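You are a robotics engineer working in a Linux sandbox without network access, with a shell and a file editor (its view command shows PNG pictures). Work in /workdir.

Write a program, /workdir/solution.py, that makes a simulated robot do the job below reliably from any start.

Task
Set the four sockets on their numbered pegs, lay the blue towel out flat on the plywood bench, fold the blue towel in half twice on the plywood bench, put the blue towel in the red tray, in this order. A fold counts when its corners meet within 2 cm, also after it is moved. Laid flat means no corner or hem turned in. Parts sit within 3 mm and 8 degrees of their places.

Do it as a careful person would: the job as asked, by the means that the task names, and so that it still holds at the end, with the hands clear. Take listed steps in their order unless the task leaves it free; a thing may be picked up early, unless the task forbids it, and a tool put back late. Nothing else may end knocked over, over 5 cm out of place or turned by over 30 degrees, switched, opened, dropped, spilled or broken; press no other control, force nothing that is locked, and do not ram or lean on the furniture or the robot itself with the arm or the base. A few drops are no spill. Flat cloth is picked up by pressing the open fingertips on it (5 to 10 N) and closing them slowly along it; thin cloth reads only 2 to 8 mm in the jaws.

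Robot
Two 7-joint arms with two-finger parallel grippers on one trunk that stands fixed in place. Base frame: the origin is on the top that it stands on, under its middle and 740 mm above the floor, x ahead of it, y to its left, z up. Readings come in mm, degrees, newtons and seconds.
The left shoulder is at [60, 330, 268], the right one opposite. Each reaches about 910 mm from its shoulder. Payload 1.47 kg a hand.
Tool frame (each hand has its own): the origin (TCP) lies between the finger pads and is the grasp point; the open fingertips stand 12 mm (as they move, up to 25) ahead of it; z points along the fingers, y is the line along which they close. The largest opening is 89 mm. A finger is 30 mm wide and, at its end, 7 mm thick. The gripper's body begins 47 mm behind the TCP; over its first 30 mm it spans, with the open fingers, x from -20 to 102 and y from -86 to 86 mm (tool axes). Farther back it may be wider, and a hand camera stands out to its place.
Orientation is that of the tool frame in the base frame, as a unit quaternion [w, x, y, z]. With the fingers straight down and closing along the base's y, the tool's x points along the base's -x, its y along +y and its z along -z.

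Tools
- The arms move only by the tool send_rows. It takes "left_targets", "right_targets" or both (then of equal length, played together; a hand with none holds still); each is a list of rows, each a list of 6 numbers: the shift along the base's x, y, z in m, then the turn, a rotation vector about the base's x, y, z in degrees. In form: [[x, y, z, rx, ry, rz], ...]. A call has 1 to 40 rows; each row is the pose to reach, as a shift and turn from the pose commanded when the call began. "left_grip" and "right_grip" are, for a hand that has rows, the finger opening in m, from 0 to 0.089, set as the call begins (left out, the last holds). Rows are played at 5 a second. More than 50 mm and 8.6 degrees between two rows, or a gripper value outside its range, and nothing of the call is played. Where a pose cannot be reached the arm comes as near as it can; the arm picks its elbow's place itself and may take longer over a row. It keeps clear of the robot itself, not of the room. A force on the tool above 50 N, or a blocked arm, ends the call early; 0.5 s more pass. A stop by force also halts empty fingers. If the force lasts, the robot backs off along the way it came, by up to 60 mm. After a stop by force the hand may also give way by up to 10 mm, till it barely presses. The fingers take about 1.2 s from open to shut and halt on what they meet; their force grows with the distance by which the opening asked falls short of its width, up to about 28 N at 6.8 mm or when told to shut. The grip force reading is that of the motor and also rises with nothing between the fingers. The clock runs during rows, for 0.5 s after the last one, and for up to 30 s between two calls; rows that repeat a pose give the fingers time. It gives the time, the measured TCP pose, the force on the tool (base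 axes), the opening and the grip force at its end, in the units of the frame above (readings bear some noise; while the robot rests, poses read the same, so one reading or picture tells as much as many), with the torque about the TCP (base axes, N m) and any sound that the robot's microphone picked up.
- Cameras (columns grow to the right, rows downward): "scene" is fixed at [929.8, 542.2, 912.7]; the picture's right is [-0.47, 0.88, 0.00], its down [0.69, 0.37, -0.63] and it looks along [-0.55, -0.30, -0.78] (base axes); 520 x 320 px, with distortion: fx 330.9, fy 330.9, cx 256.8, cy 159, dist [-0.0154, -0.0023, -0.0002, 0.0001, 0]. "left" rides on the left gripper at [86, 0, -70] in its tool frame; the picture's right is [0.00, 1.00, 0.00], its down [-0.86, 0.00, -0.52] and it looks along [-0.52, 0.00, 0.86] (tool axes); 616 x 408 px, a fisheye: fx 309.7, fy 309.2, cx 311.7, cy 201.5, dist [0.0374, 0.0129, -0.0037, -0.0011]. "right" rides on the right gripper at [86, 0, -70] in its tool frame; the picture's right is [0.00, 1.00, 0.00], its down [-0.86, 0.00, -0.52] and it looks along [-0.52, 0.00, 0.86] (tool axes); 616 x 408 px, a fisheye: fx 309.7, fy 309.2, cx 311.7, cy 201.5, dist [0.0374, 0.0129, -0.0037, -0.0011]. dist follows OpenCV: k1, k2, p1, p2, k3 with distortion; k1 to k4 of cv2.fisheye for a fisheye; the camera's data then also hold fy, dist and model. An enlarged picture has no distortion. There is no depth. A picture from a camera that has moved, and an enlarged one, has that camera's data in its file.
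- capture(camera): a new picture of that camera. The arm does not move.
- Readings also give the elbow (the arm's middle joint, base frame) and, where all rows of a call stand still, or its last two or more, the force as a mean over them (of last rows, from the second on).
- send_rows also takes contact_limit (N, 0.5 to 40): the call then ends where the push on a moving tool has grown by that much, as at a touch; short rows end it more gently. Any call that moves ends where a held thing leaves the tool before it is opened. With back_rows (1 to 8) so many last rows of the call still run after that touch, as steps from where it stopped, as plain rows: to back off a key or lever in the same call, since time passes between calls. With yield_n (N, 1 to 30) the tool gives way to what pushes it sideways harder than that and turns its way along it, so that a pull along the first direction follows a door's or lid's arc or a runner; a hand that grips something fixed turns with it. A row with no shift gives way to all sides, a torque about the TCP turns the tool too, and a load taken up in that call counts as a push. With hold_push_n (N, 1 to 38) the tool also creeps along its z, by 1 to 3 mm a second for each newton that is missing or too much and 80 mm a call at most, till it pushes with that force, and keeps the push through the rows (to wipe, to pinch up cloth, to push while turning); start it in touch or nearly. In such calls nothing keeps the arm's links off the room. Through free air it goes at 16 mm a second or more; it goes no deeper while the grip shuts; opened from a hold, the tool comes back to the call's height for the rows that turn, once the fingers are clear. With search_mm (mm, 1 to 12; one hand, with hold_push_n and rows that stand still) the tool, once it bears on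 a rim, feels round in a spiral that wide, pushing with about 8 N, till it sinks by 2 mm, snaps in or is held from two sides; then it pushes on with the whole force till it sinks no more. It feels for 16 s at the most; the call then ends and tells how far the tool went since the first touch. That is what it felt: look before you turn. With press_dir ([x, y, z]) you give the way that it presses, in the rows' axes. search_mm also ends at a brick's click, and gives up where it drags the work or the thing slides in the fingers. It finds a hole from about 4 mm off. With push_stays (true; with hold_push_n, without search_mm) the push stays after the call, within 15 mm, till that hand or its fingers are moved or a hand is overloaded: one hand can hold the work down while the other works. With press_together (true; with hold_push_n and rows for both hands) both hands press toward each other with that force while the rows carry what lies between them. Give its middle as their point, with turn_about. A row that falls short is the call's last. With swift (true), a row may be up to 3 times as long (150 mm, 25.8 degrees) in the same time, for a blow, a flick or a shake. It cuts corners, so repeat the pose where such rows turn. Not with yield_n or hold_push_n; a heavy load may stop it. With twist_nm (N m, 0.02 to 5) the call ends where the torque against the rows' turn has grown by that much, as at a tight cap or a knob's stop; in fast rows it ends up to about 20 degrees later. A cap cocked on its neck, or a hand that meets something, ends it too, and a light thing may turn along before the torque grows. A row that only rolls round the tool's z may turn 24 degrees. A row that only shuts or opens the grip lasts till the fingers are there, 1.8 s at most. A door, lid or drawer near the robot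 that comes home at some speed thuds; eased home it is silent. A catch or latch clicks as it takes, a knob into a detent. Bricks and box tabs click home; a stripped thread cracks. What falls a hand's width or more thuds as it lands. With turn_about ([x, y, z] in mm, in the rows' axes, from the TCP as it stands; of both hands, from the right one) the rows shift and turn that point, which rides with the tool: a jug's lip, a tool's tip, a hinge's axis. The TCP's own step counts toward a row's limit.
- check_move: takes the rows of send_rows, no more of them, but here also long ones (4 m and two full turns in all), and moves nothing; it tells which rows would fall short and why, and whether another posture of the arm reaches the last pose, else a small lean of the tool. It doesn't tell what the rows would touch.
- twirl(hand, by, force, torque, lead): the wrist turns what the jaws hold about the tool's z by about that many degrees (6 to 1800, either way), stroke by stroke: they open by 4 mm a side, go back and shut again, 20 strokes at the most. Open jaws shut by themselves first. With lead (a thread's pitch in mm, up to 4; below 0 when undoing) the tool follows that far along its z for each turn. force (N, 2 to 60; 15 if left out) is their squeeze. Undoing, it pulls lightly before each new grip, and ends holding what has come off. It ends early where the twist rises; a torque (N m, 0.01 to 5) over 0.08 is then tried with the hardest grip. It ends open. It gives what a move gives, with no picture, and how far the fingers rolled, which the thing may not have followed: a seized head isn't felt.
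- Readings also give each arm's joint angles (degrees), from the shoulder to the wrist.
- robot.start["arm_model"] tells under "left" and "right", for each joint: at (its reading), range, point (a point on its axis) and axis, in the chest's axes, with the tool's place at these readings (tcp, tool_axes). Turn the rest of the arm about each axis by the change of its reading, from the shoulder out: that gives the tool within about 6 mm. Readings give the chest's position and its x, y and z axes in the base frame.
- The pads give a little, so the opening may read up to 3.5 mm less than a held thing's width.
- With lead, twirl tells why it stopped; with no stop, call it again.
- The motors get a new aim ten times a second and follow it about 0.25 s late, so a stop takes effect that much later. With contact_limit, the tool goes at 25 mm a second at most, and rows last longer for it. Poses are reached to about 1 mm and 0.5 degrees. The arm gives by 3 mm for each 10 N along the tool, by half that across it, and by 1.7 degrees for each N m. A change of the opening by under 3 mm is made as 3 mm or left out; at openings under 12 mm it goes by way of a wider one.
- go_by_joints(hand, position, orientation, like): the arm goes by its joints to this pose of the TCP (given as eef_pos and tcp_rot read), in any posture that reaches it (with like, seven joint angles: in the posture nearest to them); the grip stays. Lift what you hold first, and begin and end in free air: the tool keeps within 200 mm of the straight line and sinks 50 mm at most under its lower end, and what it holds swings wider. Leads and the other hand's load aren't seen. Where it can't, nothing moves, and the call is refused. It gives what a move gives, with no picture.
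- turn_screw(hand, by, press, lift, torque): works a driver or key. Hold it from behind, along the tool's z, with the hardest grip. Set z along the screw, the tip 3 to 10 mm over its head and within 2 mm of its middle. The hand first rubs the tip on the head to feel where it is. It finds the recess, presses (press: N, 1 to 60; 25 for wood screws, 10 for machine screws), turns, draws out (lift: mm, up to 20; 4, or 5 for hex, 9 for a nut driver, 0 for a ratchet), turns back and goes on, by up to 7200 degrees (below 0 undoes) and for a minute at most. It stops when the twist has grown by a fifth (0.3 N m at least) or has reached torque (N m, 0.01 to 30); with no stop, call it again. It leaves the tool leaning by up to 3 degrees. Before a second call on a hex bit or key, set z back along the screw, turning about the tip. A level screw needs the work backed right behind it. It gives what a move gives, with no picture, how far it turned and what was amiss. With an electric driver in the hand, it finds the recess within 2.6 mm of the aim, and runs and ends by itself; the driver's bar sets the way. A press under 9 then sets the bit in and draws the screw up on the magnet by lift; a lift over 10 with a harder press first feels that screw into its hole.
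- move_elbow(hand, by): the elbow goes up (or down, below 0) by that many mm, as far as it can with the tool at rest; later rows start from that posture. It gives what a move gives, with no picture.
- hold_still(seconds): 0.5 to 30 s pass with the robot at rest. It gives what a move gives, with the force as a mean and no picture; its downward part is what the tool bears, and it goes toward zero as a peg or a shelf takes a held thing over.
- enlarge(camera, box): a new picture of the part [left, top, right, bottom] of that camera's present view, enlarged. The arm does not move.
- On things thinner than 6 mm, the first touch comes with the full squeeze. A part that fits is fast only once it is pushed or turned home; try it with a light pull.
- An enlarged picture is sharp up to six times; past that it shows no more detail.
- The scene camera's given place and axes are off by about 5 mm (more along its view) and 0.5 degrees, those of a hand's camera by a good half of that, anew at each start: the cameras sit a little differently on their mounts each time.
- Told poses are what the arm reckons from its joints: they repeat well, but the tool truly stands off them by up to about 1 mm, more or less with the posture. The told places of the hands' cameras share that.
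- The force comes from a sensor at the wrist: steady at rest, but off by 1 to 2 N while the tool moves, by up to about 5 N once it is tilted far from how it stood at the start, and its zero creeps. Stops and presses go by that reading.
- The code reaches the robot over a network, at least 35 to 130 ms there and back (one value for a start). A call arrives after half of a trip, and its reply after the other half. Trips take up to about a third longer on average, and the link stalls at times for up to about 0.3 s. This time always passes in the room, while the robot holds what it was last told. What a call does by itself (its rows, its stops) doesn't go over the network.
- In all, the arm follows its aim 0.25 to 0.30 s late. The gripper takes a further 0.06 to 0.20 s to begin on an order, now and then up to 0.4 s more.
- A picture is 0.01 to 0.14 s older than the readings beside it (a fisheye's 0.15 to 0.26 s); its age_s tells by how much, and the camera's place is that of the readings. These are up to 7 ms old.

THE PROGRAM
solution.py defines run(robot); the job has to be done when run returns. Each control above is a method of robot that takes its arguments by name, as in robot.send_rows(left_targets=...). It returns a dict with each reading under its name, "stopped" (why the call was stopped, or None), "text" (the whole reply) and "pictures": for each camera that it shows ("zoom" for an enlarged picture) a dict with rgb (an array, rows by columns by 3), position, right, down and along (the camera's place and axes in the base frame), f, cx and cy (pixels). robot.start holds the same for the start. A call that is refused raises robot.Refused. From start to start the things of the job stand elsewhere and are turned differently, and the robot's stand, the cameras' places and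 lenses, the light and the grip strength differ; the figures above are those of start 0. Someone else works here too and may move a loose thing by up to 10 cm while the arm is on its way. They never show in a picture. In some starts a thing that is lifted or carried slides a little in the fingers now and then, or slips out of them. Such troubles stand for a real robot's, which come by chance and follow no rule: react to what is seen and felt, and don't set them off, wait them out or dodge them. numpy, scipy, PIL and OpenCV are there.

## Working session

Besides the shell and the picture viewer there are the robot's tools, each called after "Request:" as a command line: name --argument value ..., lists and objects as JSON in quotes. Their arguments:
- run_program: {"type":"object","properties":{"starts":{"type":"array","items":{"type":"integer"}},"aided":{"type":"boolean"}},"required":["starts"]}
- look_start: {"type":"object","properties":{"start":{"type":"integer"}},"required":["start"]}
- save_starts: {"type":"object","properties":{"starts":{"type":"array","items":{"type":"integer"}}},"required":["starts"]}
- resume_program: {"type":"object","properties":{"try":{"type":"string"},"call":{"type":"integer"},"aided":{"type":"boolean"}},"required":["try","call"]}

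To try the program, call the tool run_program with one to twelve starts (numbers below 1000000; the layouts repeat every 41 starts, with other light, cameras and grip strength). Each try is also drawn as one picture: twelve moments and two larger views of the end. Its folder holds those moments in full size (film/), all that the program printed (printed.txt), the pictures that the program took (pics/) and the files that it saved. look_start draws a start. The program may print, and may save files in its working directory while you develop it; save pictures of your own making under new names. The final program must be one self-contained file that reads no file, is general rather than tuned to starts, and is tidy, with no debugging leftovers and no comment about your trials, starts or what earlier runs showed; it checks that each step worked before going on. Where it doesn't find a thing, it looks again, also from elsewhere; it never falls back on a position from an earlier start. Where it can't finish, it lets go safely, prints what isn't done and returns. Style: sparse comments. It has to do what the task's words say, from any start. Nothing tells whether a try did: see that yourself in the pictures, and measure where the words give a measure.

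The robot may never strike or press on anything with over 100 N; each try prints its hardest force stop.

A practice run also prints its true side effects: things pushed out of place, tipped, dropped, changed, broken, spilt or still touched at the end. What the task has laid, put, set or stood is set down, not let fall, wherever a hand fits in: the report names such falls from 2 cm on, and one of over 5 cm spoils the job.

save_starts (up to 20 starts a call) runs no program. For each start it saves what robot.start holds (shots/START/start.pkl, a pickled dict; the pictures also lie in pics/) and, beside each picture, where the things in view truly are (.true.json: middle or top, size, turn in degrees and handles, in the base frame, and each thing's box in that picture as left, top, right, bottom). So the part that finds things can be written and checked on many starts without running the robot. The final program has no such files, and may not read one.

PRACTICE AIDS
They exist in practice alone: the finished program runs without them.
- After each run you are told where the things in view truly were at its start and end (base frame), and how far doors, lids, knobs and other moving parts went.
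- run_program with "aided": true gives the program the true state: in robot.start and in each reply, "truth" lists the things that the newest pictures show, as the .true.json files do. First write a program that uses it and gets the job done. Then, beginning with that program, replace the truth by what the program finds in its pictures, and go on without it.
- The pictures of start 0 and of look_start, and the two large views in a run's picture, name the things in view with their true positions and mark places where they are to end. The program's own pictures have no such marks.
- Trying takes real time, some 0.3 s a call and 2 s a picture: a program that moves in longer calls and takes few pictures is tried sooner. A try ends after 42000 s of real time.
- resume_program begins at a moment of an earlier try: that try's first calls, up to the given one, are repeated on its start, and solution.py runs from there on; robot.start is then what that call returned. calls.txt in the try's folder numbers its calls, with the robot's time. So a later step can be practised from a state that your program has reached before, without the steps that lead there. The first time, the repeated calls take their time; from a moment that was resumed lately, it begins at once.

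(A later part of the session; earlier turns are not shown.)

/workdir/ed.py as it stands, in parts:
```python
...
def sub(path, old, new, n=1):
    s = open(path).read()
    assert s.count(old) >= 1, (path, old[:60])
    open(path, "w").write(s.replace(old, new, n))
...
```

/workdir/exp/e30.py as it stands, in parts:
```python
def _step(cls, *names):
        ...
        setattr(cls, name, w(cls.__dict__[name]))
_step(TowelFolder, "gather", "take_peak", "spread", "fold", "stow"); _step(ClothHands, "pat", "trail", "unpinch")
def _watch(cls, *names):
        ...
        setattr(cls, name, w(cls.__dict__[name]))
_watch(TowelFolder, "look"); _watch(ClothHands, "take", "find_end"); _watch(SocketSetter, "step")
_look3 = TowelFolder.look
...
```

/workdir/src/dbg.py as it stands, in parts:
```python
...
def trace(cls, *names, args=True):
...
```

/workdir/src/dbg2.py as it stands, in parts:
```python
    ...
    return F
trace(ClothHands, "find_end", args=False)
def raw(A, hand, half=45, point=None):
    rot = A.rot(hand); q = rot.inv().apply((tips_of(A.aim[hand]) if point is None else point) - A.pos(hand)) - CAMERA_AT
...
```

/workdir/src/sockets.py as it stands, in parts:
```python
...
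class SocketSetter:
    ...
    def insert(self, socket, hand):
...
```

```bash
cd /workdir && cat src/cloth.py src/folder.py
```

```text
LONG, SHORT = 450.0, 292.0
TRAY = np.array([310.0, 240.0])


class Tip:
    """A corner of an outline, from the stretch of outline round it."""

    def __init__(self, line, index):
        self.xy = line[index]
        self.ways = [line.take(index + sense * np.arange(240), 0, mode="wrap") for sense in (1, -1)]
        arms = [way[4:31] for way in self.ways]
        self.sides = [unit(arm[-8:].mean(0) - arm[:8].mean(0)) for arm in arms]
        self.inward = unit(self.sides[0] + self.sides[1])
        self.angle = (heading(self.sides[1]) - heading(self.sides[0])) % 360
        self.flaw = abs(self.angle - 90) / 4 + max(
            np.abs((arm - self.xy) @ across(side)).max() for arm, side in zip(arms, self.sides))


class Hem:
    """One side of a square corner, as far as it is seen to run straight."""

    def __init__(self, tip, side):
        self.tip, self.way = tip, tip.ways[side]
        k = 25
        while k < 228 and unit(self.way[k + 10] - self.way[k]) @ unit(self.way[k] - tip.xy) > 0.87:
            k += 1
        self.along, self.free = unit(self.way[k] - tip.xy), dist(self.way[k + 3], tip.xy)
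        self.inside = across(self.along) * (1 - 2 * side)

    def place(self, along, inside):
        return self.tip.xy + along * self.along + inside * self.inside

    def spot(self, along):
        """Just inside the hem, this far from the corner."""
        return self.way[np.argmin(abs((self.way[:int(self.free / 2) + 8] - self.tip.xy) @ self.along - along))] + 16 * self.inside


class Sheet:
    """The towel's outline as seen from above, counter-clockwise in steps of 2 mm."""

    def __init__(self, bench, pictures, near, z=2.0, half=480, step=2.0):
        grid = Grid(near, half, step)
        points = grid.points(z)
        blue, best = np.zeros(grid.shape, np.float32), np.zeros(grid.shape)
        for picture in pictures:
            cloth = clothy(picture)
            clear = (cloth | woody(picture) | dyed(picture, 0)).astype(np.uint8)
            clear = cv2.morphologyEx(clear, cv2.MORPH_CLOSE, np.ones((7, 7)))
            clear[:235 if picture.model == "fisheye" else None] = 1
            weight = (picture.sample(points, clear.astype(np.float32)) > 0.99) / np.linalg.norm(points - picture.pos, axis=2)
            blue = np.where(weight > best, picture.sample(points, cloth.astype(np.float32)), blue)
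            best = np.maximum(best, weight)
        mask = (blue > 0.5) & ~bench.lookup(bench.wall, points)
        mask = cv2.morphologyEx(mask.astype(np.uint8), cv2.MORPH_CLOSE, np.ones((3, 3)))
        contours = cv2.findContours(mask, cv2.RETR_EXTERNAL, cv2.CHAIN_APPROX_NONE)[0]
        contours = [c for c in contours if cv2.contourArea(c) * step ** 2 > 1200 and bench.lookup(bench.top, grid.xy(c)).any()]
        if not contours:
            raise Trouble("the towel is not in sight")
        contour = max(contours, key=cv2.contourArea)[::-1, 0]
        hidden = cv2.dilate((best == 0).astype(np.uint8), np.ones((5, 5)), borderValue=1)[contour[:, 1], contour[:, 0]]
        self.hidden = grid.xy(contour[hidden > 0])
        line = ndimage.gaussian_filter1d(grid.xy(contour), 1.0, axis=0, mode="wrap")
        line = np.r_[line, line[:1]]
        run = np.r_[0, np.cumsum(np.linalg.norm(np.diff(line, axis=0), axis=1))]
        self.line = np.column_stack([np.interp(np.arange(0, run[-1], 2), run, v) for v in line.T])
        self.polygon = self.line.astype(np.float32)
        self.area = cv2.contourArea(self.polygon)
        box = cv2.boxPoints(cv2.minAreaRect(self.polygon)).astype(float)
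        self.box = box if dist(box[0], box[1]) > dist(box[1], box[2]) else np.roll(box, 1, 0)
        self.middle, self.axis = box.mean(0), unit(self.box[1] - self.box[0])

        a, b = (np.roll(self.line, k, 0) - self.line for k in (-14, 14))
        angles = (np.arctan2(b[:, 1], b[:, 0]) - np.arctan2(a[:, 1], a[:, 0])) % (2 * math.pi)
        sharp = (angles == ndimage.minimum_filter1d(angles, 21, mode="wrap")) & (angles < 2.45)
        self.tips = [Tip(self.line, i) for i in np.flatnonzero(sharp)]

    def depth(self, xy):
        """How far inside the outline a point lies."""
        return cv2.pointPolygonTest(self.polygon, (float(xy[0]), float(xy[1])), True)

    def nearest(self, xy):
        return self.line[np.argmin(np.linalg.norm(self.line - xy, axis=1))]

    def tip_near(self, xy, within):
        tip = min(self.tips, key=lambda t: dist(t.xy, xy), default=None)
        if tip is None or dist(tip.xy, xy) > within:
            raise Trouble("the towel does not lie as expected")
        return tip

    def slide(self, seen, xy):
        """By how much the outline round xy lies elsewhere in a later view."""
        points, tree = self.line[np.linalg.norm(self.line - xy, axis=1) < 70], spatial.cKDTree(seen.line)
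        shift = np.zeros(2)
        for _ in range(40):
            gaps, nearest = tree.query(points + shift)
            shift += np.average(seen.line[nearest] - points - shift, 0, 1 / (8 + gaps))
        if np.median(gaps) > 4 or np.linalg.norm(shift) > 30:
            raise Trouble("the towel does not lie as expected")
        return shift

    def hems(self, tips, flaw=10):
        hems = [Hem(tip, side) for tip in tips if tip.flaw < flaw for side in (0, 1)]
        return [hem for hem in hems if hem.free > 56]

    def corners(self):
        """The points of the outline that reach farthest into the corners of its box."""
        ways = [unit(unit(c - self.box[i - 1]) + unit(c - self.box[i - 3])) for i, c in enumerate(self.box)]
        return np.array([self.line[np.argmax(self.line @ way)] for way in ways])

    def frame(self, length, width):
        """The corners of the rectangle of this size that fits best, minding stray corners little."""
        seen, weights = self.corners() @ [1, 1j], np.ones(4)
        ideal = (np.array([-1, 1, 1, -1]) * length + 1j * np.array([-1, -1, 1, 1]) * width) / 2
        for _ in range(20):
            shape = ideal - np.average(ideal, weights=weights)
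            turn = (weights * seen * shape.conj()).sum()
            fit = np.average(seen, weights=weights) + shape * turn / abs(turn)
            weights = 1 / (abs(fit - seen) + 4)
        return np.column_stack([fit.real, fit.imag])

    def misfit(self, length, width):
        """By how much the outline departs from a rectangle of this size."""
        frame = self.frame(length, width)
        local = (self.line - frame.mean(0)) @ np.array([unit(frame[1] - frame[0]), unit(frame[3] - frame[0])]).T
        rim = (abs(local) - [length / 2, width / 2]).max(1)
        return float(max(np.linalg.norm(frame - self.corners(), axis=1).max(), abs(rim).max()))

    def flat(self):
        """Whether it has the towel's full size, with no corner cut off."""
        return self.misfit(LONG, SHORT) < 12 and self.area > 0.955 * LONG * SHORT


class Profile:
    """The hanging towel's lowest point as seen from a little below, and the slopes of its two edges."""

    def __init__(self, picture, near):
        blue = cv2.GaussianBlur(picture.tint @ np.float32([-1, 1]), (0, 0), 1) * (picture.rgb.min(2) < 200)
        core = cv2.morphologyEx((blue > 0.88).astype(np.uint8), cv2.MORPH_OPEN, np.ones((3, 3)))
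        mask = ndimage.binary_dilation(core, iterations=8, mask=blue > 0.72).astype(np.uint8)
        self.eye, facing = picture.pos, at(across(unit(picture.pos[:2] - near)), 0)
        upright = Grid((0, self.eye[2] + 135), (180, 130), 1).points()
        points = at(near, 0) + upright[..., :1] * facing + upright[..., 1:2] * UP
        labels = ndimage.label(picture.sample(points, mask))[0]
        body = labels == 1 + np.argmax(np.bincount(labels.ravel(), minlength=2)[1:])
        self.seen = body.sum() > 1200 and not body[0].any()
        if self.seen:
            row = np.flatnonzero(body.any(1))[0]
            tip = points[row][body[row]].mean(0)
            self.ray = unit(tip - self.eye)
            self.right = at(unit(across(self.ray)), 0)
            self.up = np.cross(self.ray, self.right)
            angles = np.radians(np.arange(-100, 101, 2))
            ring = tip + 22 * (np.outer(np.sin(angles), self.right) + np.outer(np.cos(angles), self.up))
            covered = angles[picture.sample(ring[None], mask)[0] > 0]
            self.slopes = covered[[0, -1]] if len(covered) else np.zeros(2)


class Tail:
    """The square corner that best explains some profiles: its tip, a point just inside it and the heading of its plane."""

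    def __init__(self, profiles, near):
        flats = [np.eye(3) - np.outer(p.ray, p.ray) for p in profiles]
        prior = np.diag([1e-3, 1e-3, 0])
        self.tip = np.linalg.solve(sum(flats) + prior, sum(f @ p.eye for f, p in zip(flats, profiles)) + prior @ at(near, 0))
        self.doubt = max(np.linalg.norm(f @ (self.tip - p.eye)) for f, p in zip(flats, profiles))
        tilts = range(-40, 41, 8)
        guesses = np.array(list(itertools.product(range(0, 180, 5), tilts, tilts, (29, 37, 45))))
        turns, half = Rotation.from_euler("ZXY", guesses[:, :3], degrees=True), np.radians(guesses[:, 3])
        hems = np.array([turns.apply(np.c_[side * np.sin(half), 0 * half, np.cos(half)]) for side in (1, -1)])
        cost = (((guesses[:, 1:] - [0, 0, 45]) / [15, 15, 8]) ** 2).sum(1)
        for p in profiles:
            slopes = np.sort(np.arctan2(hems @ p.right, hems @ p.up), axis=0)
            cost += 3 * np.log1p(((slopes.T - p.slopes) / 0.2) ** 2).sum(1)
        best = np.argmin(cost)
        self.plane, self.hold = guesses[best, 0], self.tip + 19 * unit(hems[:, best].sum(0))
        self.guess, self.cost = guesses[best], cost[best]


class Tray:
    """The rectangle that best parts red from plywood."""

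    def __init__(self, pictures, near):
        grid = Grid(near, 360, 3)
        red = sum(p.sample(grid.points(24), dyed(p, 0).astype(np.float32) - woody(p)) for p in pictures)
        offsets = Grid((0, 0), 225, 3).points()[..., :2]
        best = -math.inf
        for yaw in range(0, 180, 2):
            self.middle, self.yaw = np.zeros(2), yaw
            gap = self.gap(offsets)
            score = cv2.filter2D(red, -1, -np.sign(gap) * np.where(abs(gap) < 20, 1, 0.2 * (gap < 0)))
            if score.max() > best:
                best, found = score.max(), (grid.xy(np.unravel_index(score.argmax(), score.shape)[::-1]), yaw)
        self.middle, self.yaw = found
        self.sure = best > 1500

    def gap(self, xy):
        """How far outside the rim these points lie."""
        e = toward(self.yaw)
        return (abs((xy - self.middle) @ np.array([e, across(e)]).T) - TRAY / 2).max(-1)
SIZES_FOLDED = ((LONG, SHORT), (SHORT, LONG / 2), (LONG / 2, SHORT / 2))


class TowelFolder:
    def __init__(self, worker):
        self.worker, self.arms, self.eyes, self.bench = worker, worker.arms, worker.eyes, worker.bench
        self.hands = ClothHands(worker)
        self.creases = []
        self.spreads = 0

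    def do_all(self):
        self.begin()
        hand = None
        for _ in range(40):
            try:
                if hand:
                    self.gather(hand)
                if self.advance(self.look()):
                    return
                hand = None
            except Trouble:
                hand = None if hand else self.hands.keep_one()
                if not hand:
                    self.hands.let_go()
        raise Trouble("the towel is not " + ("laid out and folded", "folded twice", "in the tray")[len(self.creases)])

    def advance(self, sheet):
        """Checks how the towel lies and takes the next step; a spoilt fold is undone. Tells whether all is done."""
        while self.creases and sheet.misfit(*SIZES_FOLDED[len(self.creases)]) > 16:
            self.creases.pop()
        if len(self.creases) == 2:
            if self.tray.gap(sheet.line).max() < 0:
                return True
            self.stow(sheet)
        elif self.creases or sheet.flat():
            self.fold(sheet)
        elif self.spreads < 4 and self.long_hems(sheet):
            self.spread(sheet)
        else:
            self.gather(*self.hands.take(self.first_holds(sheet)))
        return False

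    def begin(self):
        bench, pictures = self.bench, self.worker.survey(VIEWS)
        bench.draw(pictures)
        if not bench.tray.any():
            raise Trouble("the tray was not found")
        self.tray = Tray(pictures, bench.grid.xy(np.argwhere(bench.tray).mean(0)[::-1]))
        self.hands.map_room(self.tray)
        cells = np.argwhere(bench.cloth)[:, ::-1]
        self.near = bench.grid.xy(cells.mean(0)) if len(cells) else self.hands.centre
        self.axis = toward(90)
        self.eyes.learn_scene()

    def overhead(self, xy, z):
        arms, options = self.arms, []
        for hand, yaw, pitch in itertools.product(HANDS, range(-180, 180, 15), (16, 30, 44)):
            back = 63 + (pitch - 16) * (z + 70) / 55
            p = pitched(xy - back * toward(yaw), z, arms.easy_yaw(hand, xy, yaw), pitch)
            cost = arms.strain(hand, p) + 6 * (toward(yaw) @ self.axis) ** 2 + dist(arms.aim[hand][:2], xy) / 400
            if cost < math.inf:
                options.append((cost + (pitch - 16) / 3, hand, p))
        for afresh in (False, True):
            for _, hand, p in sorted(options, key=lambda o: o[0])[:10]:
                self.worker.park(other(hand))
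                if afresh or arms.astray(hand):
                    self.worker.park(hand)
                way = [arms.here(hand, z=max(arms.aim[hand][2], TRAVEL)), p]
                if arms.possible({hand: way}):
                    arms.move(hand, *way, grip=OPEN)
                    return self.eyes.look(hand)
        raise Trouble("there is no view of the towel")

    def look(self):
        pictures, xy = [], self.near
        for _ in range(4):
            pictures.append(self.overhead(xy, 400 - 70 * len(self.creases)))
            sheet = Sheet(self.bench, pictures, self.near)
            self.near, self.axis = sheet.middle, sheet.axis
            if not len(sheet.hidden):
                break
            xy = (sheet.middle + sheet.hidden[len(sheet.hidden) // 2]) / 2
        return sheet

    def lay(self, shape, drag, sides, onward, last=7):
        end, angle, n = self.hands.lay(shape, drag, sides, onward, last)
        self.near, self.axis = end - np.mean([t for _, t in shape]) * n, toward(angle)
        return n

    def first_holds(self, sheet):
        """Well inside the outline, since a pinch at a tucked edge would crease it for good."""
        hands, reach = self.hands, np.linalg.norm(sheet.line - sheet.middle, axis=1).max()
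        places = [(tip.xy + 70 * tip.inward, heading(tip.inward), (reach - dist(tip.xy, sheet.middle)) / 8) for tip in sheet.tips]
        places += [(xy, heading(sheet.axis), 12) for xy in sheet.middle + np.outer([-50, 0, 50], sheet.axis)]
        for (xy, inward, cost), turn in itertools.product(places, (90, 45, -45, 0)):
            if self.bench.lookup(self.bench.top, xy + Grid((0, 0), 25, 25).points()[..., :2]).all():
                cost += max(0, 35 - sheet.depth(xy)) / 2 + abs(90 - abs(turn)) / 45
                yield from hands.singles(HANDS, Spot.anywhere(xy, inward + turn, inward), cost)

    def gather(self, hand):
        """From one hold by way of two opposite corners to a long hem."""
        hands = self.hands
        self.creases, self.spreads = [], 0
        for _ in range(4):
            hands.catch(hand)
            hands.level(hand)
            if hands.holding[hand].corner and hands.tauten(520) > 480:
                break
            hands.release([hand])
            hand = other(hand)
        else:
            raise Trouble("no two corners were found")

        def onward(place):
            return sum(hands.awkward_pair(place(s * 215, 0), place(-s * 75, 205)) for s in (1, -1)) / 2

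        half = hands.line()[2] / 2
        self.take_peak(self.lay([(half + 25, -15), (120, 250), (-120, 250), (-half - 25, -15)], 50, (1, -1), onward))

    def take_peak(self, n):
        """The towel lies doubled along the held diagonal. One hand goes on to the far end of the other's long hem."""
        hands, (middle, angle, _) = self.hands, self.hands.line()
        peaks = {hand: middle + 90 * self.worker.side(hand) * toward(angle) - 200 * n for hand in HANDS}
        scene = self.eyes.look("scene")
        cover = clothy(scene).astype(np.float32) - woody(scene)
        hand = min(HANDS, key=lambda h: hands.awkward(h, peaks[h]) / 20 - scene.sample(Grid(peaks[h], 30, 6).points(), cover).mean())
        kept = tips_of(self.arms.aim[other(hand)])[:2]
        hands.release([hand])
        sheet, tips = hands.peek(hand, peaks[hand] - 25 * n, angle)
        hems = [hem for hem in sheet.hems(tips) if 345 < dist(hem.tip.xy, kept) < 460 and hem.along @ unit(kept - hem.tip.xy) > 0.85]
        hem = min(hems, key=lambda hem: hem.tip.xy @ n, default=None)
        if hem is None or (middle - hem.tip.xy) @ n < 120:
            hands.release([other(hand)])
            return
        hands.take(hands.singles([hand], Spot.on_corner(sheet, hem.tip, DEEP)))
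        self.lay_open(hem, False)

    def long_hems(self, sheet):
        """Cost, hem and two holds for each long hem with a sound corner. A hold keeps well off a doubled corner."""
        hems, options = sheet.hems(sheet.tips, 13), []
        for hem in hems if sheet.area > 0.5 * LONG * SHORT else ():
            twin = next((h for h in hems if h.along @ hem.along < -0.95 and dist(h.tip.xy, hem.place(LONG - 5, 0)) < 30), None)
            if twin:
                cost = (hem.tip.flaw + twin.tip.flaw + abs(dist(hem.tip.xy, twin.tip.xy) - LONG)) / 3
                options.append((cost, hem, Spot.on_corner(sheet, hem.tip), Spot.on_corner(sheet, twin.tip)))
            elif hem.tip.flaw < 10 and 330 < hem.free < 475:
                far = Spot.on_hem(sheet, hem, min(LONG - 100, hem.free - 50))
                options.append((hem.tip.flaw / 3 + 15 + (LONG - hem.free) / 40, hem, Spot.on_corner(sheet, hem.tip), far))
        return options

    def spread(self, sheet):
        """Lays the towel out from near the two ends of a long hem."""
        hands, ways = self.hands, self.long_hems(sheet)
        self.spreads += 1
        grips = hands.take((cost + more / 2, grips) for cost, _, *spots in ways for more, grips in hands.pairings(*spots))
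        hem, far = next((hem, far) for _, hem, _, far in ways if any(far is spot for _, spot in grips.values()))
        self.lay_open(hem, far.corner)

    def lay_open(self, hem, neatly):
        """The held hem leads, so that it is not turned over."""
        hands = self.hands
        side = -np.sign(across(toward(hands.line()[1])) @ hem.inside)
        hands.hoist(310, 440)

        def onward(place):
            return hands.awkward_pair(place(0, -25), place(0, 250)) + hands.awkward_pair(place(190, 235), place(-190, 235)) / 4

        n = self.lay([(225, -35), (225, 262), (-225, 262), (-225, -35)], 70, [side], onward, 26 if neatly else 7)
        hands.unpinch(n) if neatly else hands.release(HANDS)

    def side_spot(self, sheet, ends, inward, inset, closing, opening=PINCH, share=0.5):
        """Inside the side between these corners."""
        def update(seen):
            a, b = (seen.tip_near(xy, 16).xy for xy in tips)
            return seen.nearest(a + share * (b - a)) + inset * inward

        tips = [sheet.tip_near(xy, 30).xy for xy in ends]
        return Spot(update(sheet), heading(inward) + closing, heading(inward), update, opening)

    def fold(self, sheet):
        """Lifts the towel by the line across its middle and lays the two halves down together."""
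        hands, sides = self.hands, sheet.corners().reshape(2, 2, 2)
        length, width = SIZES_FOLDED[len(self.creases)]
        d = unit((sides[1] - sides[0]).mean(0))
        spots = []
        for ends, inward in zip(sides, (d, -d)):
            closed = self.creases and self.creases[0] @ inward < 0
            spots.append(self.side_spot(sheet, ends, inward, 11 if closed else 19, 90))
            spots[-1].layers = 1 + len(self.creases)
        grips = hands.take(hands.pairings(*spots))
        hang, half = length / 2 - 12, width / 2
        hands.hoist(hang + 35, width - 20)

        def onward(place):
            if self.creases:
                return np.minimum(*(hands.awkward(self.tray_hand(), place(s * half, hang / 2)) for s in (1, -1)))
            return hands.awkward_pair(place(0, 5), place(0, 200)) + hands.awkward(self.tray_hand(), place(0, 20)) / 2

        n = self.lay([(half, -10), (half, hang), (-half, hang), (-half, -10)], 40, (1, -1), onward, 8 + 4 * len(self.creases))
        leftward = grips["left"][1].xy - grips["right"][1].xy
        self.creases = [np.sign(crease @ leftward) * self.axis for crease in self.creases] + [n]
        hands.release(HANDS)

    def find_tray(self):
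        tray = Tray([self.overhead(self.tray.middle, 380)], self.tray.middle)
        if tray.sure and max(dist(tray.middle, self.tray.middle), 2 * abs(wrap(tray.yaw - self.tray.yaw, 180))) > 10:
            self.tray = tray
            self.hands.map_room(tray)

    def tray_hand(self):
        return min(HANDS, key=lambda hand: self.hands.awkward(hand, self.tray.middle))

    def stow(self, sheet):
        """Takes the packet by one end and draws it down into the tray."""
        self.find_tray()
        arms, hands, hand = self.arms, self.hands, self.tray_hand()
        corners = sheet.corners()
        ends = corners[np.argsort(corners @ self.creases[0])[2:]]
        inward = unit(corners.mean(0) - ends.mean(0))
        spot, hang = self.side_spot(sheet, ends, inward, BITE - SCOOP / 2, 0, SCOOP), LONG / 2 - BITE + 8

        def ways(p):
            """Cost, direction and way points of laying it along the tray, the held end leading."""
            options = []
            for n in (toward(self.tray.yaw), -toward(self.tray.yaw)):
                yaw = arms.easy_yaw(hand, self.tray.middle, p[3] + heading(n) - heading(-inward))
                down = [hands.aloft(hand, self.tray.middle + (60 - back) * n, z + 6, yaw) for back, z in hands.descent(hang, 40)]
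                options.append((max(hands.toil(hand, q, 30) for q in down + [shifted(down[-1], 44 * n)]), n, down))
            return sorted(options, key=lambda o: o[0])

        hands.take((cost + ways(p)[0][0], {hand: (p, spot)}) for cost, p in hands.pinches(hand, spot))
        p = arms.aim[hand]
        for cost, n, down in ways(p):
            over = [raised(shifted(p, 30 * inward), 100), raised(shifted(p, 120 * inward), hang + 65), raised(down[0], 40)]
            if cost < math.inf and arms.possible({hand: over + down}):
                arms.move(hand, *over, speed=130)
                arms.wait(1)
                hands.check_hold()
                arms.move(hand, *down, speed=100)
                hands.smooth_out(hand, n)
                self.near, self.axis, self.creases[0] = self.tray.middle, n, n
                return
        raise Trouble("the tray is out of reach")
```

```bash
cd /workdir && cat b.sh src/dbg.py exp/e51.py exp/e52.py exp/full.py; cat src/eyes.py src/bench.py
```

```text
#!/bin/bash
cd /workdir; ./mk.sh src/base.py src/arms.py src/edges.py src/eyes.py src/things.py src/bench.py src/sockets.py "$@"
import pickle, time
np.set_printoptions(suppress=True, precision=1, linewidth=250)
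_n = [0]
_log = open("log.txt", "a")
def log(*a):
    print(*a, file=_log, flush=True)
def keep(name, obj):
    _n[0] += 1
    if isinstance(obj, Picture):
        obj = obj.data
    pickle.dump(obj, open(f"{_n[0]:03d}_{name}.pkl", "wb"))
def truth(A, word):
    return [t for t in A.now.get("truth", []) if word in t["name"]]
def brief(A, hand, tag=""):
    log(tag, hand[0], "t", A.now["t"], A.pos(hand), A.aim[hand][3:].round(), "F", A.force(hand), "w", A.width(hand), A.now[hand+"_grip_force"], "q", A.joints(hand).round().astype(int), "ez", A.now[hand+"_elbow"][2])
def towel_truth(A, tag=""):
    for t in truth(A, "towel"):
        log(tag, "towel", np.array(t["own_corners"]).astype(int).tolist(), t["lies_open"], t["top_z"])
def snap(A, centre=(380, 120, 50), half=330, name="s"):
    if not hasattr(A, "scene0"):
        A.scene0 = Picture(A.robot.start["pictures"]["scene"]) if "scene" in A.robot.start.get("pictures", {}) else Picture(A.robot.capture(camera="scene")["pictures"]["scene"])
    p = A.scene0
    uv = p.project(np.array(centre, float)); r = half * p.f[0] / dist(centre, p.pos)
    z = A.note(A.robot.enlarge(camera="scene", box=[int(k) for k in (max(0, uv[0]-r), max(0, uv[1]-r), min(p.w, uv[0]+r), min(p.h, uv[1]+r))]))
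    towel_truth(A, name)
    return z
def corners(A):
    return np.array(truth(A, "towel")[0]["own_corners"])
def bench_xy(A, u, v):
    b = [t for t in A.robot.start["truth"] if "bench" in t["name"]][0]
    e = toward(b["yaw"])
    return np.array(b["top"][:2]) + u*e + v*across(e)
_take = Eyes.take
def _keep_take(self, hand, box=None):
    P = _take(self, hand, box); A = self.arms
    if hand == "scene":
        keep("scene", dict(P.data, truth=A.now.get("truth"), hand=hand, t=A.now["t"], error=self.error.get(hand), wood=self.wood.get(hand))); return P
    keep(hand + ("_zoom" if box else ""), dict(P.data, truth=A.now.get("truth"), tcp=A.pos(hand), aim=A.aim[hand].copy(), hand=hand, width=A.width(hand), t=A.now["t"], error=self.error.get(hand), wood=self.wood.get(hand)))
    return P
Eyes.take = _keep_take
def _fmt(v):
    if isinstance(v, Socket): return f"S{v.k}({v.foot.round(1)} tilt {v.tilt:.1f} yaw {v.yaw():.1f})"
    if isinstance(v, Rail): return f"Rail({v.middle.round(1)} {v.yaw:.1f} {v.lift:.1f})"
    if isinstance(v, (Picture,)): return "P"
    if isinstance(v, np.ndarray): return str(v.round(1)) if v.size < 13 else "arr"
    if isinstance(v, (list, tuple)): return "(" + ", ".join(_fmt(x) for x in v[:8]) + ")"
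    if isinstance(v, dict): return "{" + ", ".join(f"{k}: {_fmt(x)}" for k, x in v.items()) + "}"
    if isinstance(v, float): return f"{v:.2f}"
    return str(v)[:110] if isinstance(v, (str, int, bool, np.generic, type(None))) else type(v).__name__
_A = []
def trace(cls, *names, args=True):
    for name in names:
        def wrap_(f, name=name):
            def g(*a, **k):
                t0 = time.process_time()
                r = f(*a, **k)
                log(f"[{_A[0].now['t'] if _A else 0} #{_n[0]} cpu{time.process_time()-t0:.1f}] {name}", _fmt(a[1:]) if args else "", "->", _fmt(r))
                return r
            return g
        f = cls.__dict__[name]
        setattr(cls, name, staticmethod(wrap_(f.__func__)) if isinstance(f, staticmethod) else wrap_(f))
_init = Arms.__init__
def _init2(self, robot):
    _A.append(self); _init(self, robot)
    self.robot = _Spy(robot)
_why = [""]
class _Spy:
    def __init__(self, robot): self._r = robot
    def __getattr__(self, k): return getattr(self._r, k)
    def check_move(self, **k):
        r = self._r.check_move(**k); t = r["text"]; _why[0] = t[t.find("(") + 1:][:70].replace("\n", " "); return r
Arms.__init__ = _init2
_send = Arms.send
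def _send2(self, tracks, grips=None, **o):
    r = _send(self, tracks, grips, **o)
    if r or o or grips:
        for h in tracks: brief(self, h, f"   {'HALT ' + r[:150] if r else ''} {grips or ''} {o or ''}")
    for h in tracks:
        if self.now[h + "_elbow"][2] < 330: log("LOW ELBOW", h, self.now[h + "_elbow"], self.joints(h))
    return r
Arms.send = _send2
_possible = Arms.possible
def _possible2(self, ways):
    r = _possible(self, ways)
    if not r: log("   impossible", {h: _fmt(w[-1]) for h, w in ways.items()}, _why[0])
    return r
Arms.possible = _possible2
trace(SocketSetter, "choose", "held", "look_from", "locate")
trace(Socket, "find"); trace(Rail, "refined", args=False)
_f1 = _fmt
def _fmt(v):
    if isinstance(v, Tail): return f"Tail({v.tip.round()} d{v.doubt:.1f} {v.guess} c{v.cost:.0f})"
    return _f1(v)
trace(ClothHands, "find_tail", "tauten", args=False)
_ft = ClothHands.find_tail
def _ft2(self, *a):
    r = _ft(self, *a)
    if truth(self.arms, "towel"): C = corners(self.arms); log("    TAIL", C[np.argsort(C[:, 2])[:2]].astype(int).tolist(), "hold z", max(self.arms.aim[h][2] for h in HANDS).round())
    return r
ClothHands.find_tail = _ft2
def depths(A, tag):
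    A.wait(0.5); snap(A, at(SP[0], 220), 330)
    if truth(A, "towel"): C = corners(A); C = C[np.argsort(C[:, 1])]; log("DEPTH", tag, (340 - C[1:3, 2]).tolist(), "x", C[1:3, 0].tolist())
SP = []
def run(robot):
    F = start_towel(robot); H, A, W = F.hands, F.arms, F.worker; SP.append(H.spot)
    try:
        sheet = F.look(); xy = sheet.line.mean(0)
        (hand, (p, spot)), = H.reach(H.singles(HANDS, Spot(xy, heading(sheet.axis), opening=50))).items()
        A.move(hand, raised(p, 22)); A.grip(hand, 0); H.holding[hand] = spot
        for _ in range(3):
            H.catch(hand); H.level(hand)
            if H.holding[hand].corner and H.tauten(520) > 480: break
            H.release([hand]); hand = other(hand)
        depths(A, "first"); base = dict(A.aim)
        for a, b in ((-70, -70), (-70, 40), (40, 40), (40, -70), (0, 0)):
            A.follow({h: [base[h] + [0, 0, 0, 0, k, 0]] for h, k in zip(HANDS, (a, b))}); depths(A, (a, b))
    except Trouble as e:
        log("TROUBLE", e)
TMAX = 740
def run(robot):
    W = Worker(robot)
    try:
        SocketSetter(W).set_all()
        log(f"[{W.arms.now['t']} #{_n[0]}] STEP sockets done")
        TowelFolder(W).do_all()
        log("STEP DONE")
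    except (Trouble, SystemError) as e:
        log("TROUBLE end", e); print("TROUBLE", e)
    log("END", W.arms.now["t"])
CAMERA_AT = np.array([86.3, 0.0, -69.1])
CAMERA_AXES = np.array([[0.0, 1.0, 0.0], [-0.8559, 0.0, -0.5172], [-0.5172, 0.0, 0.8559]])
# Outline of an open finger as the hand's camera sees it: from, to, inward (tool axes).
FINGER_EDGES = (((-11.2, 44.4, 11.3), (9.7, 44.4, 11.3), (0, 0, -1)),
                ((-14.2, 44.4, 8.3), (-14.2, 44.4, -18.7), (1, 0, 0)),
                ((16.4, 47.5, 9.8), (16.4, 49.5, 9.8), (0, 0, -1)),
                ((16.4, 50.9, 7.8), (16.4, 50.9, -0.2), (0, -1, 0)))


def tint(rgb):
    """Red and blue against green, on a log scale, so that shade drops out."""
    logs = np.log(np.asarray(rgb, np.float32) + 6)
    return logs[..., ::2] - logs[..., 1:2]


def wood_colour(pictures):
    """The commonest yellowish colour of the top that the robot stands on."""
    spots = Grid((150, 0), (130, 260), 6).points()
    pixels = np.concatenate([p.sample(spots, cv2.blur(p.rgb, (3, 3)))[p.shows(spots)] for p in pictures])
    pixels = pixels[(pixels.max(1) > 50) & (tint(pixels)[:, 1] < -0.2)]
    tints = tint(pixels)
    middle = np.median(tints, 0)
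    for radius in (0.15, 0.1, 0.08):
        near = np.linalg.norm(tints - middle, axis=1) < radius
        middle = np.median(tints[near], 0)
    return np.median(pixels[near], 0)


def mount_error(pictures):
    """How the camera sits on its mount, from the outline of the open fingers."""
    view = pictures[0].placed(CAMERA_AT, CAMERA_AXES)
    image = -60 * np.log(np.mean([p.rgb.max(2) for p in pictures], 0).astype(np.float32) + 10)
    points, along, inward = [], [], []
    for mirror, (a, b, into) in itertools.product(np.array([[1.0, 1, 1], [1, -1, 1]]), FINGER_EDGES):
        points += list(np.linspace(a, b, 7) * mirror)
        along += [unit(np.subtract(b, a)) * mirror] * 7
        inward += [into * mirror] * 7
    points, along, inward = map(np.array, (points, along, inward))
    error = np.zeros(4)
    for span in (8, 6, 3, 1.5, 1):
        found, normal, step = edge_hits(view.nudged(error), image, points, along, inward, span)

        def misfit(e):
            return ((view.nudged(e).project(points) - found) * normal).sum(1) * (step > 2)

        error = optimize.least_squares(misfit, error, loss="cauchy", f_scale=max(span / 3, 0.4)).x
    return error


class Eyes:
    """Pictures from the hands, with the mount corrected and the colours taken relative to the plywood."""

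    def __init__(self, arms):
        self.arms = arms
        self.error, self.wood, self.lens = {}, {}, {}

    def take(self, hand, box=None):
        if self.arms.moving:
            self.arms.wait(0.5)
        robot = self.arms.robot
        reply = robot.capture(camera=hand) if box is None else robot.enlarge(camera=hand, box=box)
        return Picture(self.arms.note(reply)["pictures"][hand if box is None else "zoom"])

    def learn(self, hand, pictures):
        self.error[hand] = mount_error(pictures)
        self.wood[hand] = wood_colour(pictures)
        self.lens[hand] = pictures[0]

    def learn_scene(self):
        self.error["scene"], self.wood["scene"] = np.zeros(4), wood_colour([self.take("scene")])

    def develop(self, hand, picture):
        picture = picture.nudged(self.error[hand])
        smooth = cv2.GaussianBlur(picture.rgb.astype(np.float32), (0, 0), 0.7)
        picture.light = picture.rgb * (100 / self.wood[hand]).astype(np.float32)
        picture.tint = tint(smooth) - tint(self.wood[hand])
        return picture

    def look(self, hand):
        return self.develop(hand, self.take(hand))

    def zoom(self, hand, point, half):
        rot = self.arms.rot(hand)
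        view = self.lens[hand].placed(self.arms.pos(hand) + rot.apply(CAMERA_AT), rot.apply(CAMERA_AXES))
        reach = min(max(52, half * view.f[0] / dist(point, view.pos)), 200)
        u, v = np.clip(view.nudged(self.error[hand]).project(point), reach, [view.w - reach, view.h - reach])
        return self.develop(hand, self.take(hand, [int(k) for k in (u - reach, v - reach, u + reach, v + reach)]))
class Bench:
    """What is known to stand on the bench, as seen from above."""

    def __init__(self):
        self.grid = Grid((350, 0), (750, 1000), 5)
        self.rail, self.sockets = None, {}

    def votes(self, pictures, kind, z):
        """In how many pictures each cell at height z is of that kind."""
        points, total = self.grid.points(z), 0
        for picture in pictures:
            steep = np.linalg.norm(points[..., :2] - picture.pos[:2], axis=2) < 1.9 * (picture.pos[2] - z)
            total = total + steep * picture.sample(points, kind(picture).astype(np.float32))
        return total

    def draw(self, pictures):
        wood = self.votes(pictures, woody, 0) > 0.6
        self.wood = ndimage.binary_opening(wood, np.ones((3, 3)))
        labels = ndimage.label(self.wood)[0]
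        self.wood = (np.bincount(labels.ravel()) > 400)[labels] & self.wood
        box = cv2.boxPoints(cv2.minAreaRect(cv2.findNonZero(self.wood.astype(np.uint8))))
        self.top = cv2.fillConvexPoly(np.zeros(wood.shape, np.uint8), box.round().astype(np.int32), 1) > 0
        self.corners = self.grid.xy(box)
        self.wall = self.backboard(pictures)
        self.cloth = self.largest((self.votes(pictures, clothy, 10) > 0.6) & ~wood)
        self.tray = self.largest((self.votes(pictures, lambda p: dyed(p, 0), 15) > 0.6) & ~wood)
        self.relief = ndimage.grey_dilation(np.maximum(130.0 * self.wall, 30.0 * self.tray), 3)

    def backboard(self, pictures):
        """All that lies beyond the side on which blue paint stands."""
        def blue(side):
            line = np.linspace(at(side[0], 50), at(side[1], 50), 60)[None]
            seen = np.concatenate([p.sample(line, p.tint)[p.shows(line)] @ [-1, 1] > 0.7 for p in pictures])
            return (seen.sum() + 1) / (len(seen) + 2)

        a, b = max(zip(self.corners, np.roll(self.corners, -1, 0)), key=blue)
        return (self.grid.points()[..., :2] - a) @ unit(a + b - 2 * self.corners.mean(0)) > -10

    def largest(self, mask):
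        """The largest broad patch that lies within the plywood's outline."""
        labels = ndimage.label(ndimage.binary_opening(mask & self.top, np.ones((5, 5))))[0]
        return ndimage.binary_fill_holes(labels == 1 + np.argmax(np.bincount(labels.ravel(), minlength=2)[1:]))

    def lookup(self, raster, xy):
        cells = np.clip(np.rint(self.grid.cells(xy)).astype(int), 0, np.array(raster.shape[::-1]) - 1)
        return raster[cells[..., 1], cells[..., 0]]

    def height(self, xy, without=None, margin=2.0, cloth=55.0):
        top = np.maximum(self.lookup(self.relief, xy), RAIL_TOP * (self.rail.gap(xy) < margin))
        top = np.maximum(top, cloth * self.lookup(self.cloth, xy))
        discs = [(self.rail.peg(k), 7, PEG_TOP) for k in range(4)] + [(np.zeros(2), 50, 125)]
        for k, socket in self.sockets.items():
            if k != without:
                z = socket.middle[2] + (LENGTH / 2 if socket.tilt < 30 else socket.radius)
                discs += [(socket.middle[:2] + d * socket.axis[:2], socket.radius + 0.5, z) for d in (-14, 0, 14)]
        centres, radii, heights = (np.array(v) for v in zip(*discs))
        inside = ((xy[..., None, :] - centres) ** 2).sum(-1) < (radii + margin) ** 2
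        return np.maximum(top, (inside * heights).max(-1))

    def candidates(self, pictures, k):
        """Where the k-th socket may be, likeliest first."""
        spots = []
        ring = 38 * np.array([toward(a) for a in range(0, 360, 20)])
        for picture in pictures:
            for xy, area, _ in marks(picture, k, 10):
                if (dist(xy, self.rail.tag(k)) > 16 and self.lookup(self.wood, xy + ring).mean() > 0.25
                        and not self.lookup(self.tray, xy)):
                    weight = min(area, 150) * (0.1 if self.lookup(self.cloth, xy) else 1)
                    spots.append((xy - 0.6 * RADII[k] * unit(picture.pos[:2] - xy), weight))
        found = []
        while spots:
            support = [sum(w for b, w in spots if dist(a, b) < 20) for a, _ in spots]
            middle = spots[int(np.argmax(support))][0]
            near = [spot for spot in spots if dist(spot[0], middle) < 20]
            found.append(np.average([xy for xy, _ in near], 0, [w for _, w in near]))
            spots = [spot for spot in spots if dist(spot[0], middle) > 35]
        return found

    def clearing(self, k, near):
        """Open places on the bench, roomy and close ones first."""
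        cells = self.grid.points()[::6, ::6, :2].reshape(-1, 2)
        filled = ndimage.binary_closing(self.wood, np.ones((11, 11)))
        room = self.lookup(ndimage.distance_transform_edt(filled) * self.grid.step, cells)
        room = np.minimum(room, self.rail.gap(cells))
        for j, socket in self.sockets.items():
            if j != k:
                room = np.minimum(room, np.linalg.norm(cells - socket.middle[:2], axis=1) - 20)
        worth = 5 * np.minimum(room, 80) - np.linalg.norm(cells - near, axis=1) - 5 * np.maximum(130 - cells[:, 0], 0)
        places = []
        for i in np.argsort(-worth):
            if room[i] > 45 and len(places) < 6 and all(dist(cells[i], p) > 70 for p in places):
                places.append(cells[i])
        return places
```

```bash
cd /workdir && python3 - <<'E'
from ed import *
sub("src/dbg2.py", 'trace(ClothHands, "find_end", args=False)\n', '')
sub("exp/e30.py", '_step(ClothHands, "pat", "trail", "unpinch")', '_step(ClothHands, "catch", "unpinch")')
sub("exp/e30.py", '_watch(ClothHands, "take", "find_end")', '_watch(ClothHands, "take")')
E
cat > t.sh <<'E'
#!/bin/bash
cd /workdir; ./b.sh src/cloth.py src/towel.py src/folder.py src/dbg.py src/dbg2.py "$@"
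cd /workdir/tmp && PYTHONPATH=/workdir python3 -c "import solution" && python3 -m pyflakes /workdir/solution.py 2>/dev/null | grep -i undefined; echo built
E
./t.sh exp/e51.py exp/e52.py; cat mk.sh; cat src/sockets.py | head -80
```

```text
built
#!/bin/bash
# usage: mk.sh file...  (concatenate into solution.py)
cd /workdir
: > solution.py
for f in "$@"; do cat $f >> solution.py; printf '\n\n' >> solution.py; done
python3 -m py_compile solution.py
TRAVEL = 170.0
GRIP_Z = 36.0
PITCHES = (0, -12, -24, -34, 14)
# Where a hand stands (x, y, z, yaw) to see the bench; the right hand's is the mirror image.
VIEWS = ((330, 520, 400, -90), (480, 220, 360, 0), (330, 260, 400, 90))
MORE_VIEWS = ((420, 200, 260, -70), (300, 150, 230, 0), (520, 330, 300, 50), (240, 570, 260, 90))


class Worker:
    def __init__(self, robot):
        self.arms = Arms(robot)
        self.eyes = Eyes(self.arms)
        self.bench = Bench()

    def side(self, hand):
        return 1 if hand == "left" else -1

    def park(self, hand):
        """Out of the way, in a plain posture."""
        arms, side = self.arms, self.side(hand)
        rest = pose((200, 620 * side), 300, 60 * side)
        if dist(arms.aim[hand], rest) > 5 and not arms.astray(hand):
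            arms.withdraw(hand, 110)
            arms.attempt({hand: arms.way(hand, rest, TRAVEL)})
        if dist(arms.aim[hand], rest) > 5 or arms.astray(hand):
            arms.unwind(hand, rest, [-64, -32, 0, 134, 0, 78, 0])
        if dist(arms.aim[hand], rest) > 5:
            arms.unwind(hand, pose(arms.shoulder[hand][:2] + [330, 0], 320, 0), [0, -10, 0, 120, 0, 60, 0])
            arms.attempt({hand: arms.way(hand, rest, TRAVEL)})

    def survey(self, views):
        arms, shots = self.arms, {h: [] for h in HANDS}
        for x, y, z, yaw in views:
            ways = {}
            for hand in HANDS:
                xy = (x, y * self.side(hand))
                goal = pose(xy, z, yaw * self.side(hand), 12 * arms.outward(hand, xy))
                ways[hand] = [arms.here(hand, z=max(arms.aim[hand][2], 230)), goal]
            arms.attempt(ways, grips={h: OPEN for h in HANDS})
            for hand in HANDS:
                shots[hand].append(self.eyes.take(hand))
        for hand in HANDS:
            if hand not in self.eyes.error:
                self.eyes.learn(hand, shots[hand])
        return [self.eyes.develop(hand, shot) for hand in HANDS for shot in shots[hand]]


class SocketSetter:
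    def __init__(self, worker):
        self.worker, self.arms, self.eyes, self.bench = worker, worker.arms, worker.eyes, worker.bench
        self.seated = set()
        self.busy = None
        self.spoilt, self.blind, self.missing = [], [], []

    def set_all(self):
        bench = self.bench
        pictures = self.worker.survey(VIEWS)
        bench.rail = Rail.spot(pictures)
        if bench.rail is None:
            pictures += self.worker.survey(MORE_VIEWS)
            bench.rail = Rail.spot(pictures)
        if bench.rail is None:
            raise Trouble("the pegs were not found")
        bench.draw(pictures)
        self.pictures = pictures
        for k in range(4):
            for xy in bench.candidates(pictures, k)[:1]:
                bench.sockets[k] = Socket(k, at(xy, 0))
        self.measure_rail()
        order = sorted(range(4), key=lambda k: -dist(bench.sockets[k].foot[:2], bench.rail.middle) if k in bench.sockets else 0)
        for k in 12 * order:
            if k not in self.seated and self.missing.count(k) < 2:
                try:
                    self.step(k)
                except Trouble:
                    if self.busy:
                        self.worker.park(self.busy)
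                    self.busy = None
        if len(self.seated) < 4:
            raise Trouble("not on its peg: socket " + ", ".join(str(SIZES[k]) for k in range(4) if k not in self.seated))Traceback (most recent call last):
  File "<string>", line 1, in <module>
    import solution
  File "/workdir/solution.py", line 6, in <module>
    import cv2
ModuleNotFoundError: No module named 'cv2'
```

```bash
cd /workdir && echo $PYTHONPATH; cat > t.sh <<'E'
#!/bin/bash
cd /workdir; ./b.sh src/cloth.py src/towel.py src/folder.py src/dbg.py src/dbg2.py "$@"
cd /workdir/tmp && python3 -c "import sys; sys.path.insert(0, '/workdir'); import solution" && echo built
E
./t.sh exp/e51.py exp/e52.py
```

```text
built
```

Request:
run_program --starts '[1,13,2]' --aided true

```text
start 1: the program ran to its end; ended at 139 s after 101 calls; force stops 0; side effects: shop towel is still touched; picture: runs/084_start1/film.png
truly, at the start (base frame, mm): thirteen millimetre socket middle [214.0, 53.0, 19.0], turned 105.0 degrees; seventeen millimetre socket middle [307.0, 3.0, 19.0], turned -24.0 degrees; nineteen millimetre socket middle [269.0, -128.0, 19.0], turned 45.0 degrees; twenty-four millimetre socket middle [165.0, 97.0, 19.0], turned -89.0 degrees; blue towel middle [378.0, 228.0, 15.0], its own corners [[322.0, 214.0, 1.0], [474.0, 193.0, 1.0], [456.0, 256.0, 13.0], [237.0, 257.0, 1.0]], 25% lying open; plywood bench top [318.0, 247.0, 0.0], turned 45.0 degrees; red tray top [630.0, 457.0, 4.0], turned 27.0 degrees; red tray middle [630.0, 457.0, 15.0], turned 27.0 degrees
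truly, at the end (base frame, mm): thirteen millimetre socket middle [214.0, 53.0, 19.0], turned 105.0 degrees; seventeen millimetre socket middle [307.0, 3.0, 19.0], turned -24.0 degrees; nineteen millimetre socket middle [269.0, -128.0, 19.0], turned 45.0 degrees; twenty-four millimetre socket middle [165.0, 97.0, 19.0], turned -89.0 degrees; blue towel middle [298.0, 13.0, 682.0], its own corners [[346.0, 3.0, 494.0], [336.0, -27.0, 544.0], [318.0, 58.0, 675.0], [312.0, 23.0, 607.0]], 10% lying open; plywood bench top [318.0, 247.0, 0.0], turned 45.0 degrees; red tray top [630.0, 457.0, 4.0], turned 27.0 degrees

start 13: the program ran to its end; ended at 148 s after 107 calls; force stops 0; side effects: shop towel is still touched; picture: runs/084_start13/film.png
truly, at the start (base frame, mm): thirteen millimetre socket middle [444.0, -233.0, 19.0], turned 101.0 degrees; seventeen millimetre socket middle [431.0, -165.0, 19.0], turned -53.0 degrees; nineteen millimetre socket middle [367.0, -175.0, 19.0], turned -102.0 degrees; twenty-four millimetre socket middle [262.0, -132.0, 19.0], turned -151.0 degrees; blue towel middle [294.0, 134.0, 15.0], its own corners [[261.0, 77.0, 2.0], [385.0, 172.0, 1.0], [333.0, 204.0, 15.0], [176.0, 36.0, 1.0]], 25% lying open; plywood bench top [150.0, 100.0, 0.0], turned 90.0 degrees; red tray top [254.0, 539.0, 4.0], turned 78.0 degrees; red tray middle [254.0, 539.0, 15.0], turned 78.0 degrees
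truly, at the end (base frame, mm): thirteen millimetre socket middle [444.0, -233.0, 19.0], turned 101.0 degrees; seventeen millimetre socket middle [431.0, -165.0, 19.0], turned -53.0 degrees; nineteen millimetre socket middle [367.0, -175.0, 19.0], turned -102.0 degrees; twenty-four millimetre socket middle [262.0, -132.0, 19.0], turned -151.0 degrees; blue towel middle [294.0, -15.0, 688.0], its own corners [[280.0, -14.0, 502.0], [358.0, 1.0, 548.0], [269.0, 35.0, 667.0], [285.0, 3.0, 616.0]], 12% lying open; plywood bench top [150.0, 100.0, 0.0], turned 90.0 degrees; red tray top [254.0, 539.0, 4.0], turned 78.0 degrees

start 2: the program ran to its end; ended at 119 s after 87 calls; force stops 0; side effects: shop towel is still touched; picture: runs/084_start2/film.png
truly, at the start (base frame, mm): thirteen millimetre socket middle [350.0, 121.0, 19.0], turned 144.0 degrees; seventeen millimetre socket middle [129.0, 98.0, 19.0], turned 173.0 degrees; nineteen millimetre socket middle [217.0, -82.0, 19.0], turned 142.0 degrees; twenty-four millimetre socket middle [267.0, -21.0, 19.0], turned 171.0 degrees; blue towel middle [246.0, -216.0, 15.0], its own corners [[253.0, -162.0, 1.0], [166.0, -295.0, 1.0], [230.0, -305.0, 19.0], [325.0, -88.0, 1.0]], 26% lying open; plywood bench top [300.0, -250.0, 0.0], turned -90.0 degrees; red tray top [208.0, -663.0, 4.0], turned -92.0 degrees; red tray middle [208.0, -663.0, 15.0], turned -92.0 degrees
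truly, at the end (base frame, mm): thirteen millimetre socket middle [350.0, 121.0, 19.0], turned 144.0 degrees; seventeen millimetre socket middle [129.0, 98.0, 19.0], turned 173.0 degrees; nineteen millimetre socket middle [217.0, -82.0, 19.0], turned 142.0 degrees; twenty-four millimetre socket middle [267.0, -21.0, 19.0], turned 171.0 degrees; blue towel middle [309.0, -39.0, 467.0], its own corners [[344.0, -17.0, 265.0], [294.0, -88.0, 401.0], [286.0, -78.0, 516.0], [284.0, -2.0, 377.0]], 7% lying open; plywood bench top [300.0, -250.0, 0.0], turned -90.0 degrees; red tray top [208.0, -663.0, 4.0], turned -92.0 degrees
```

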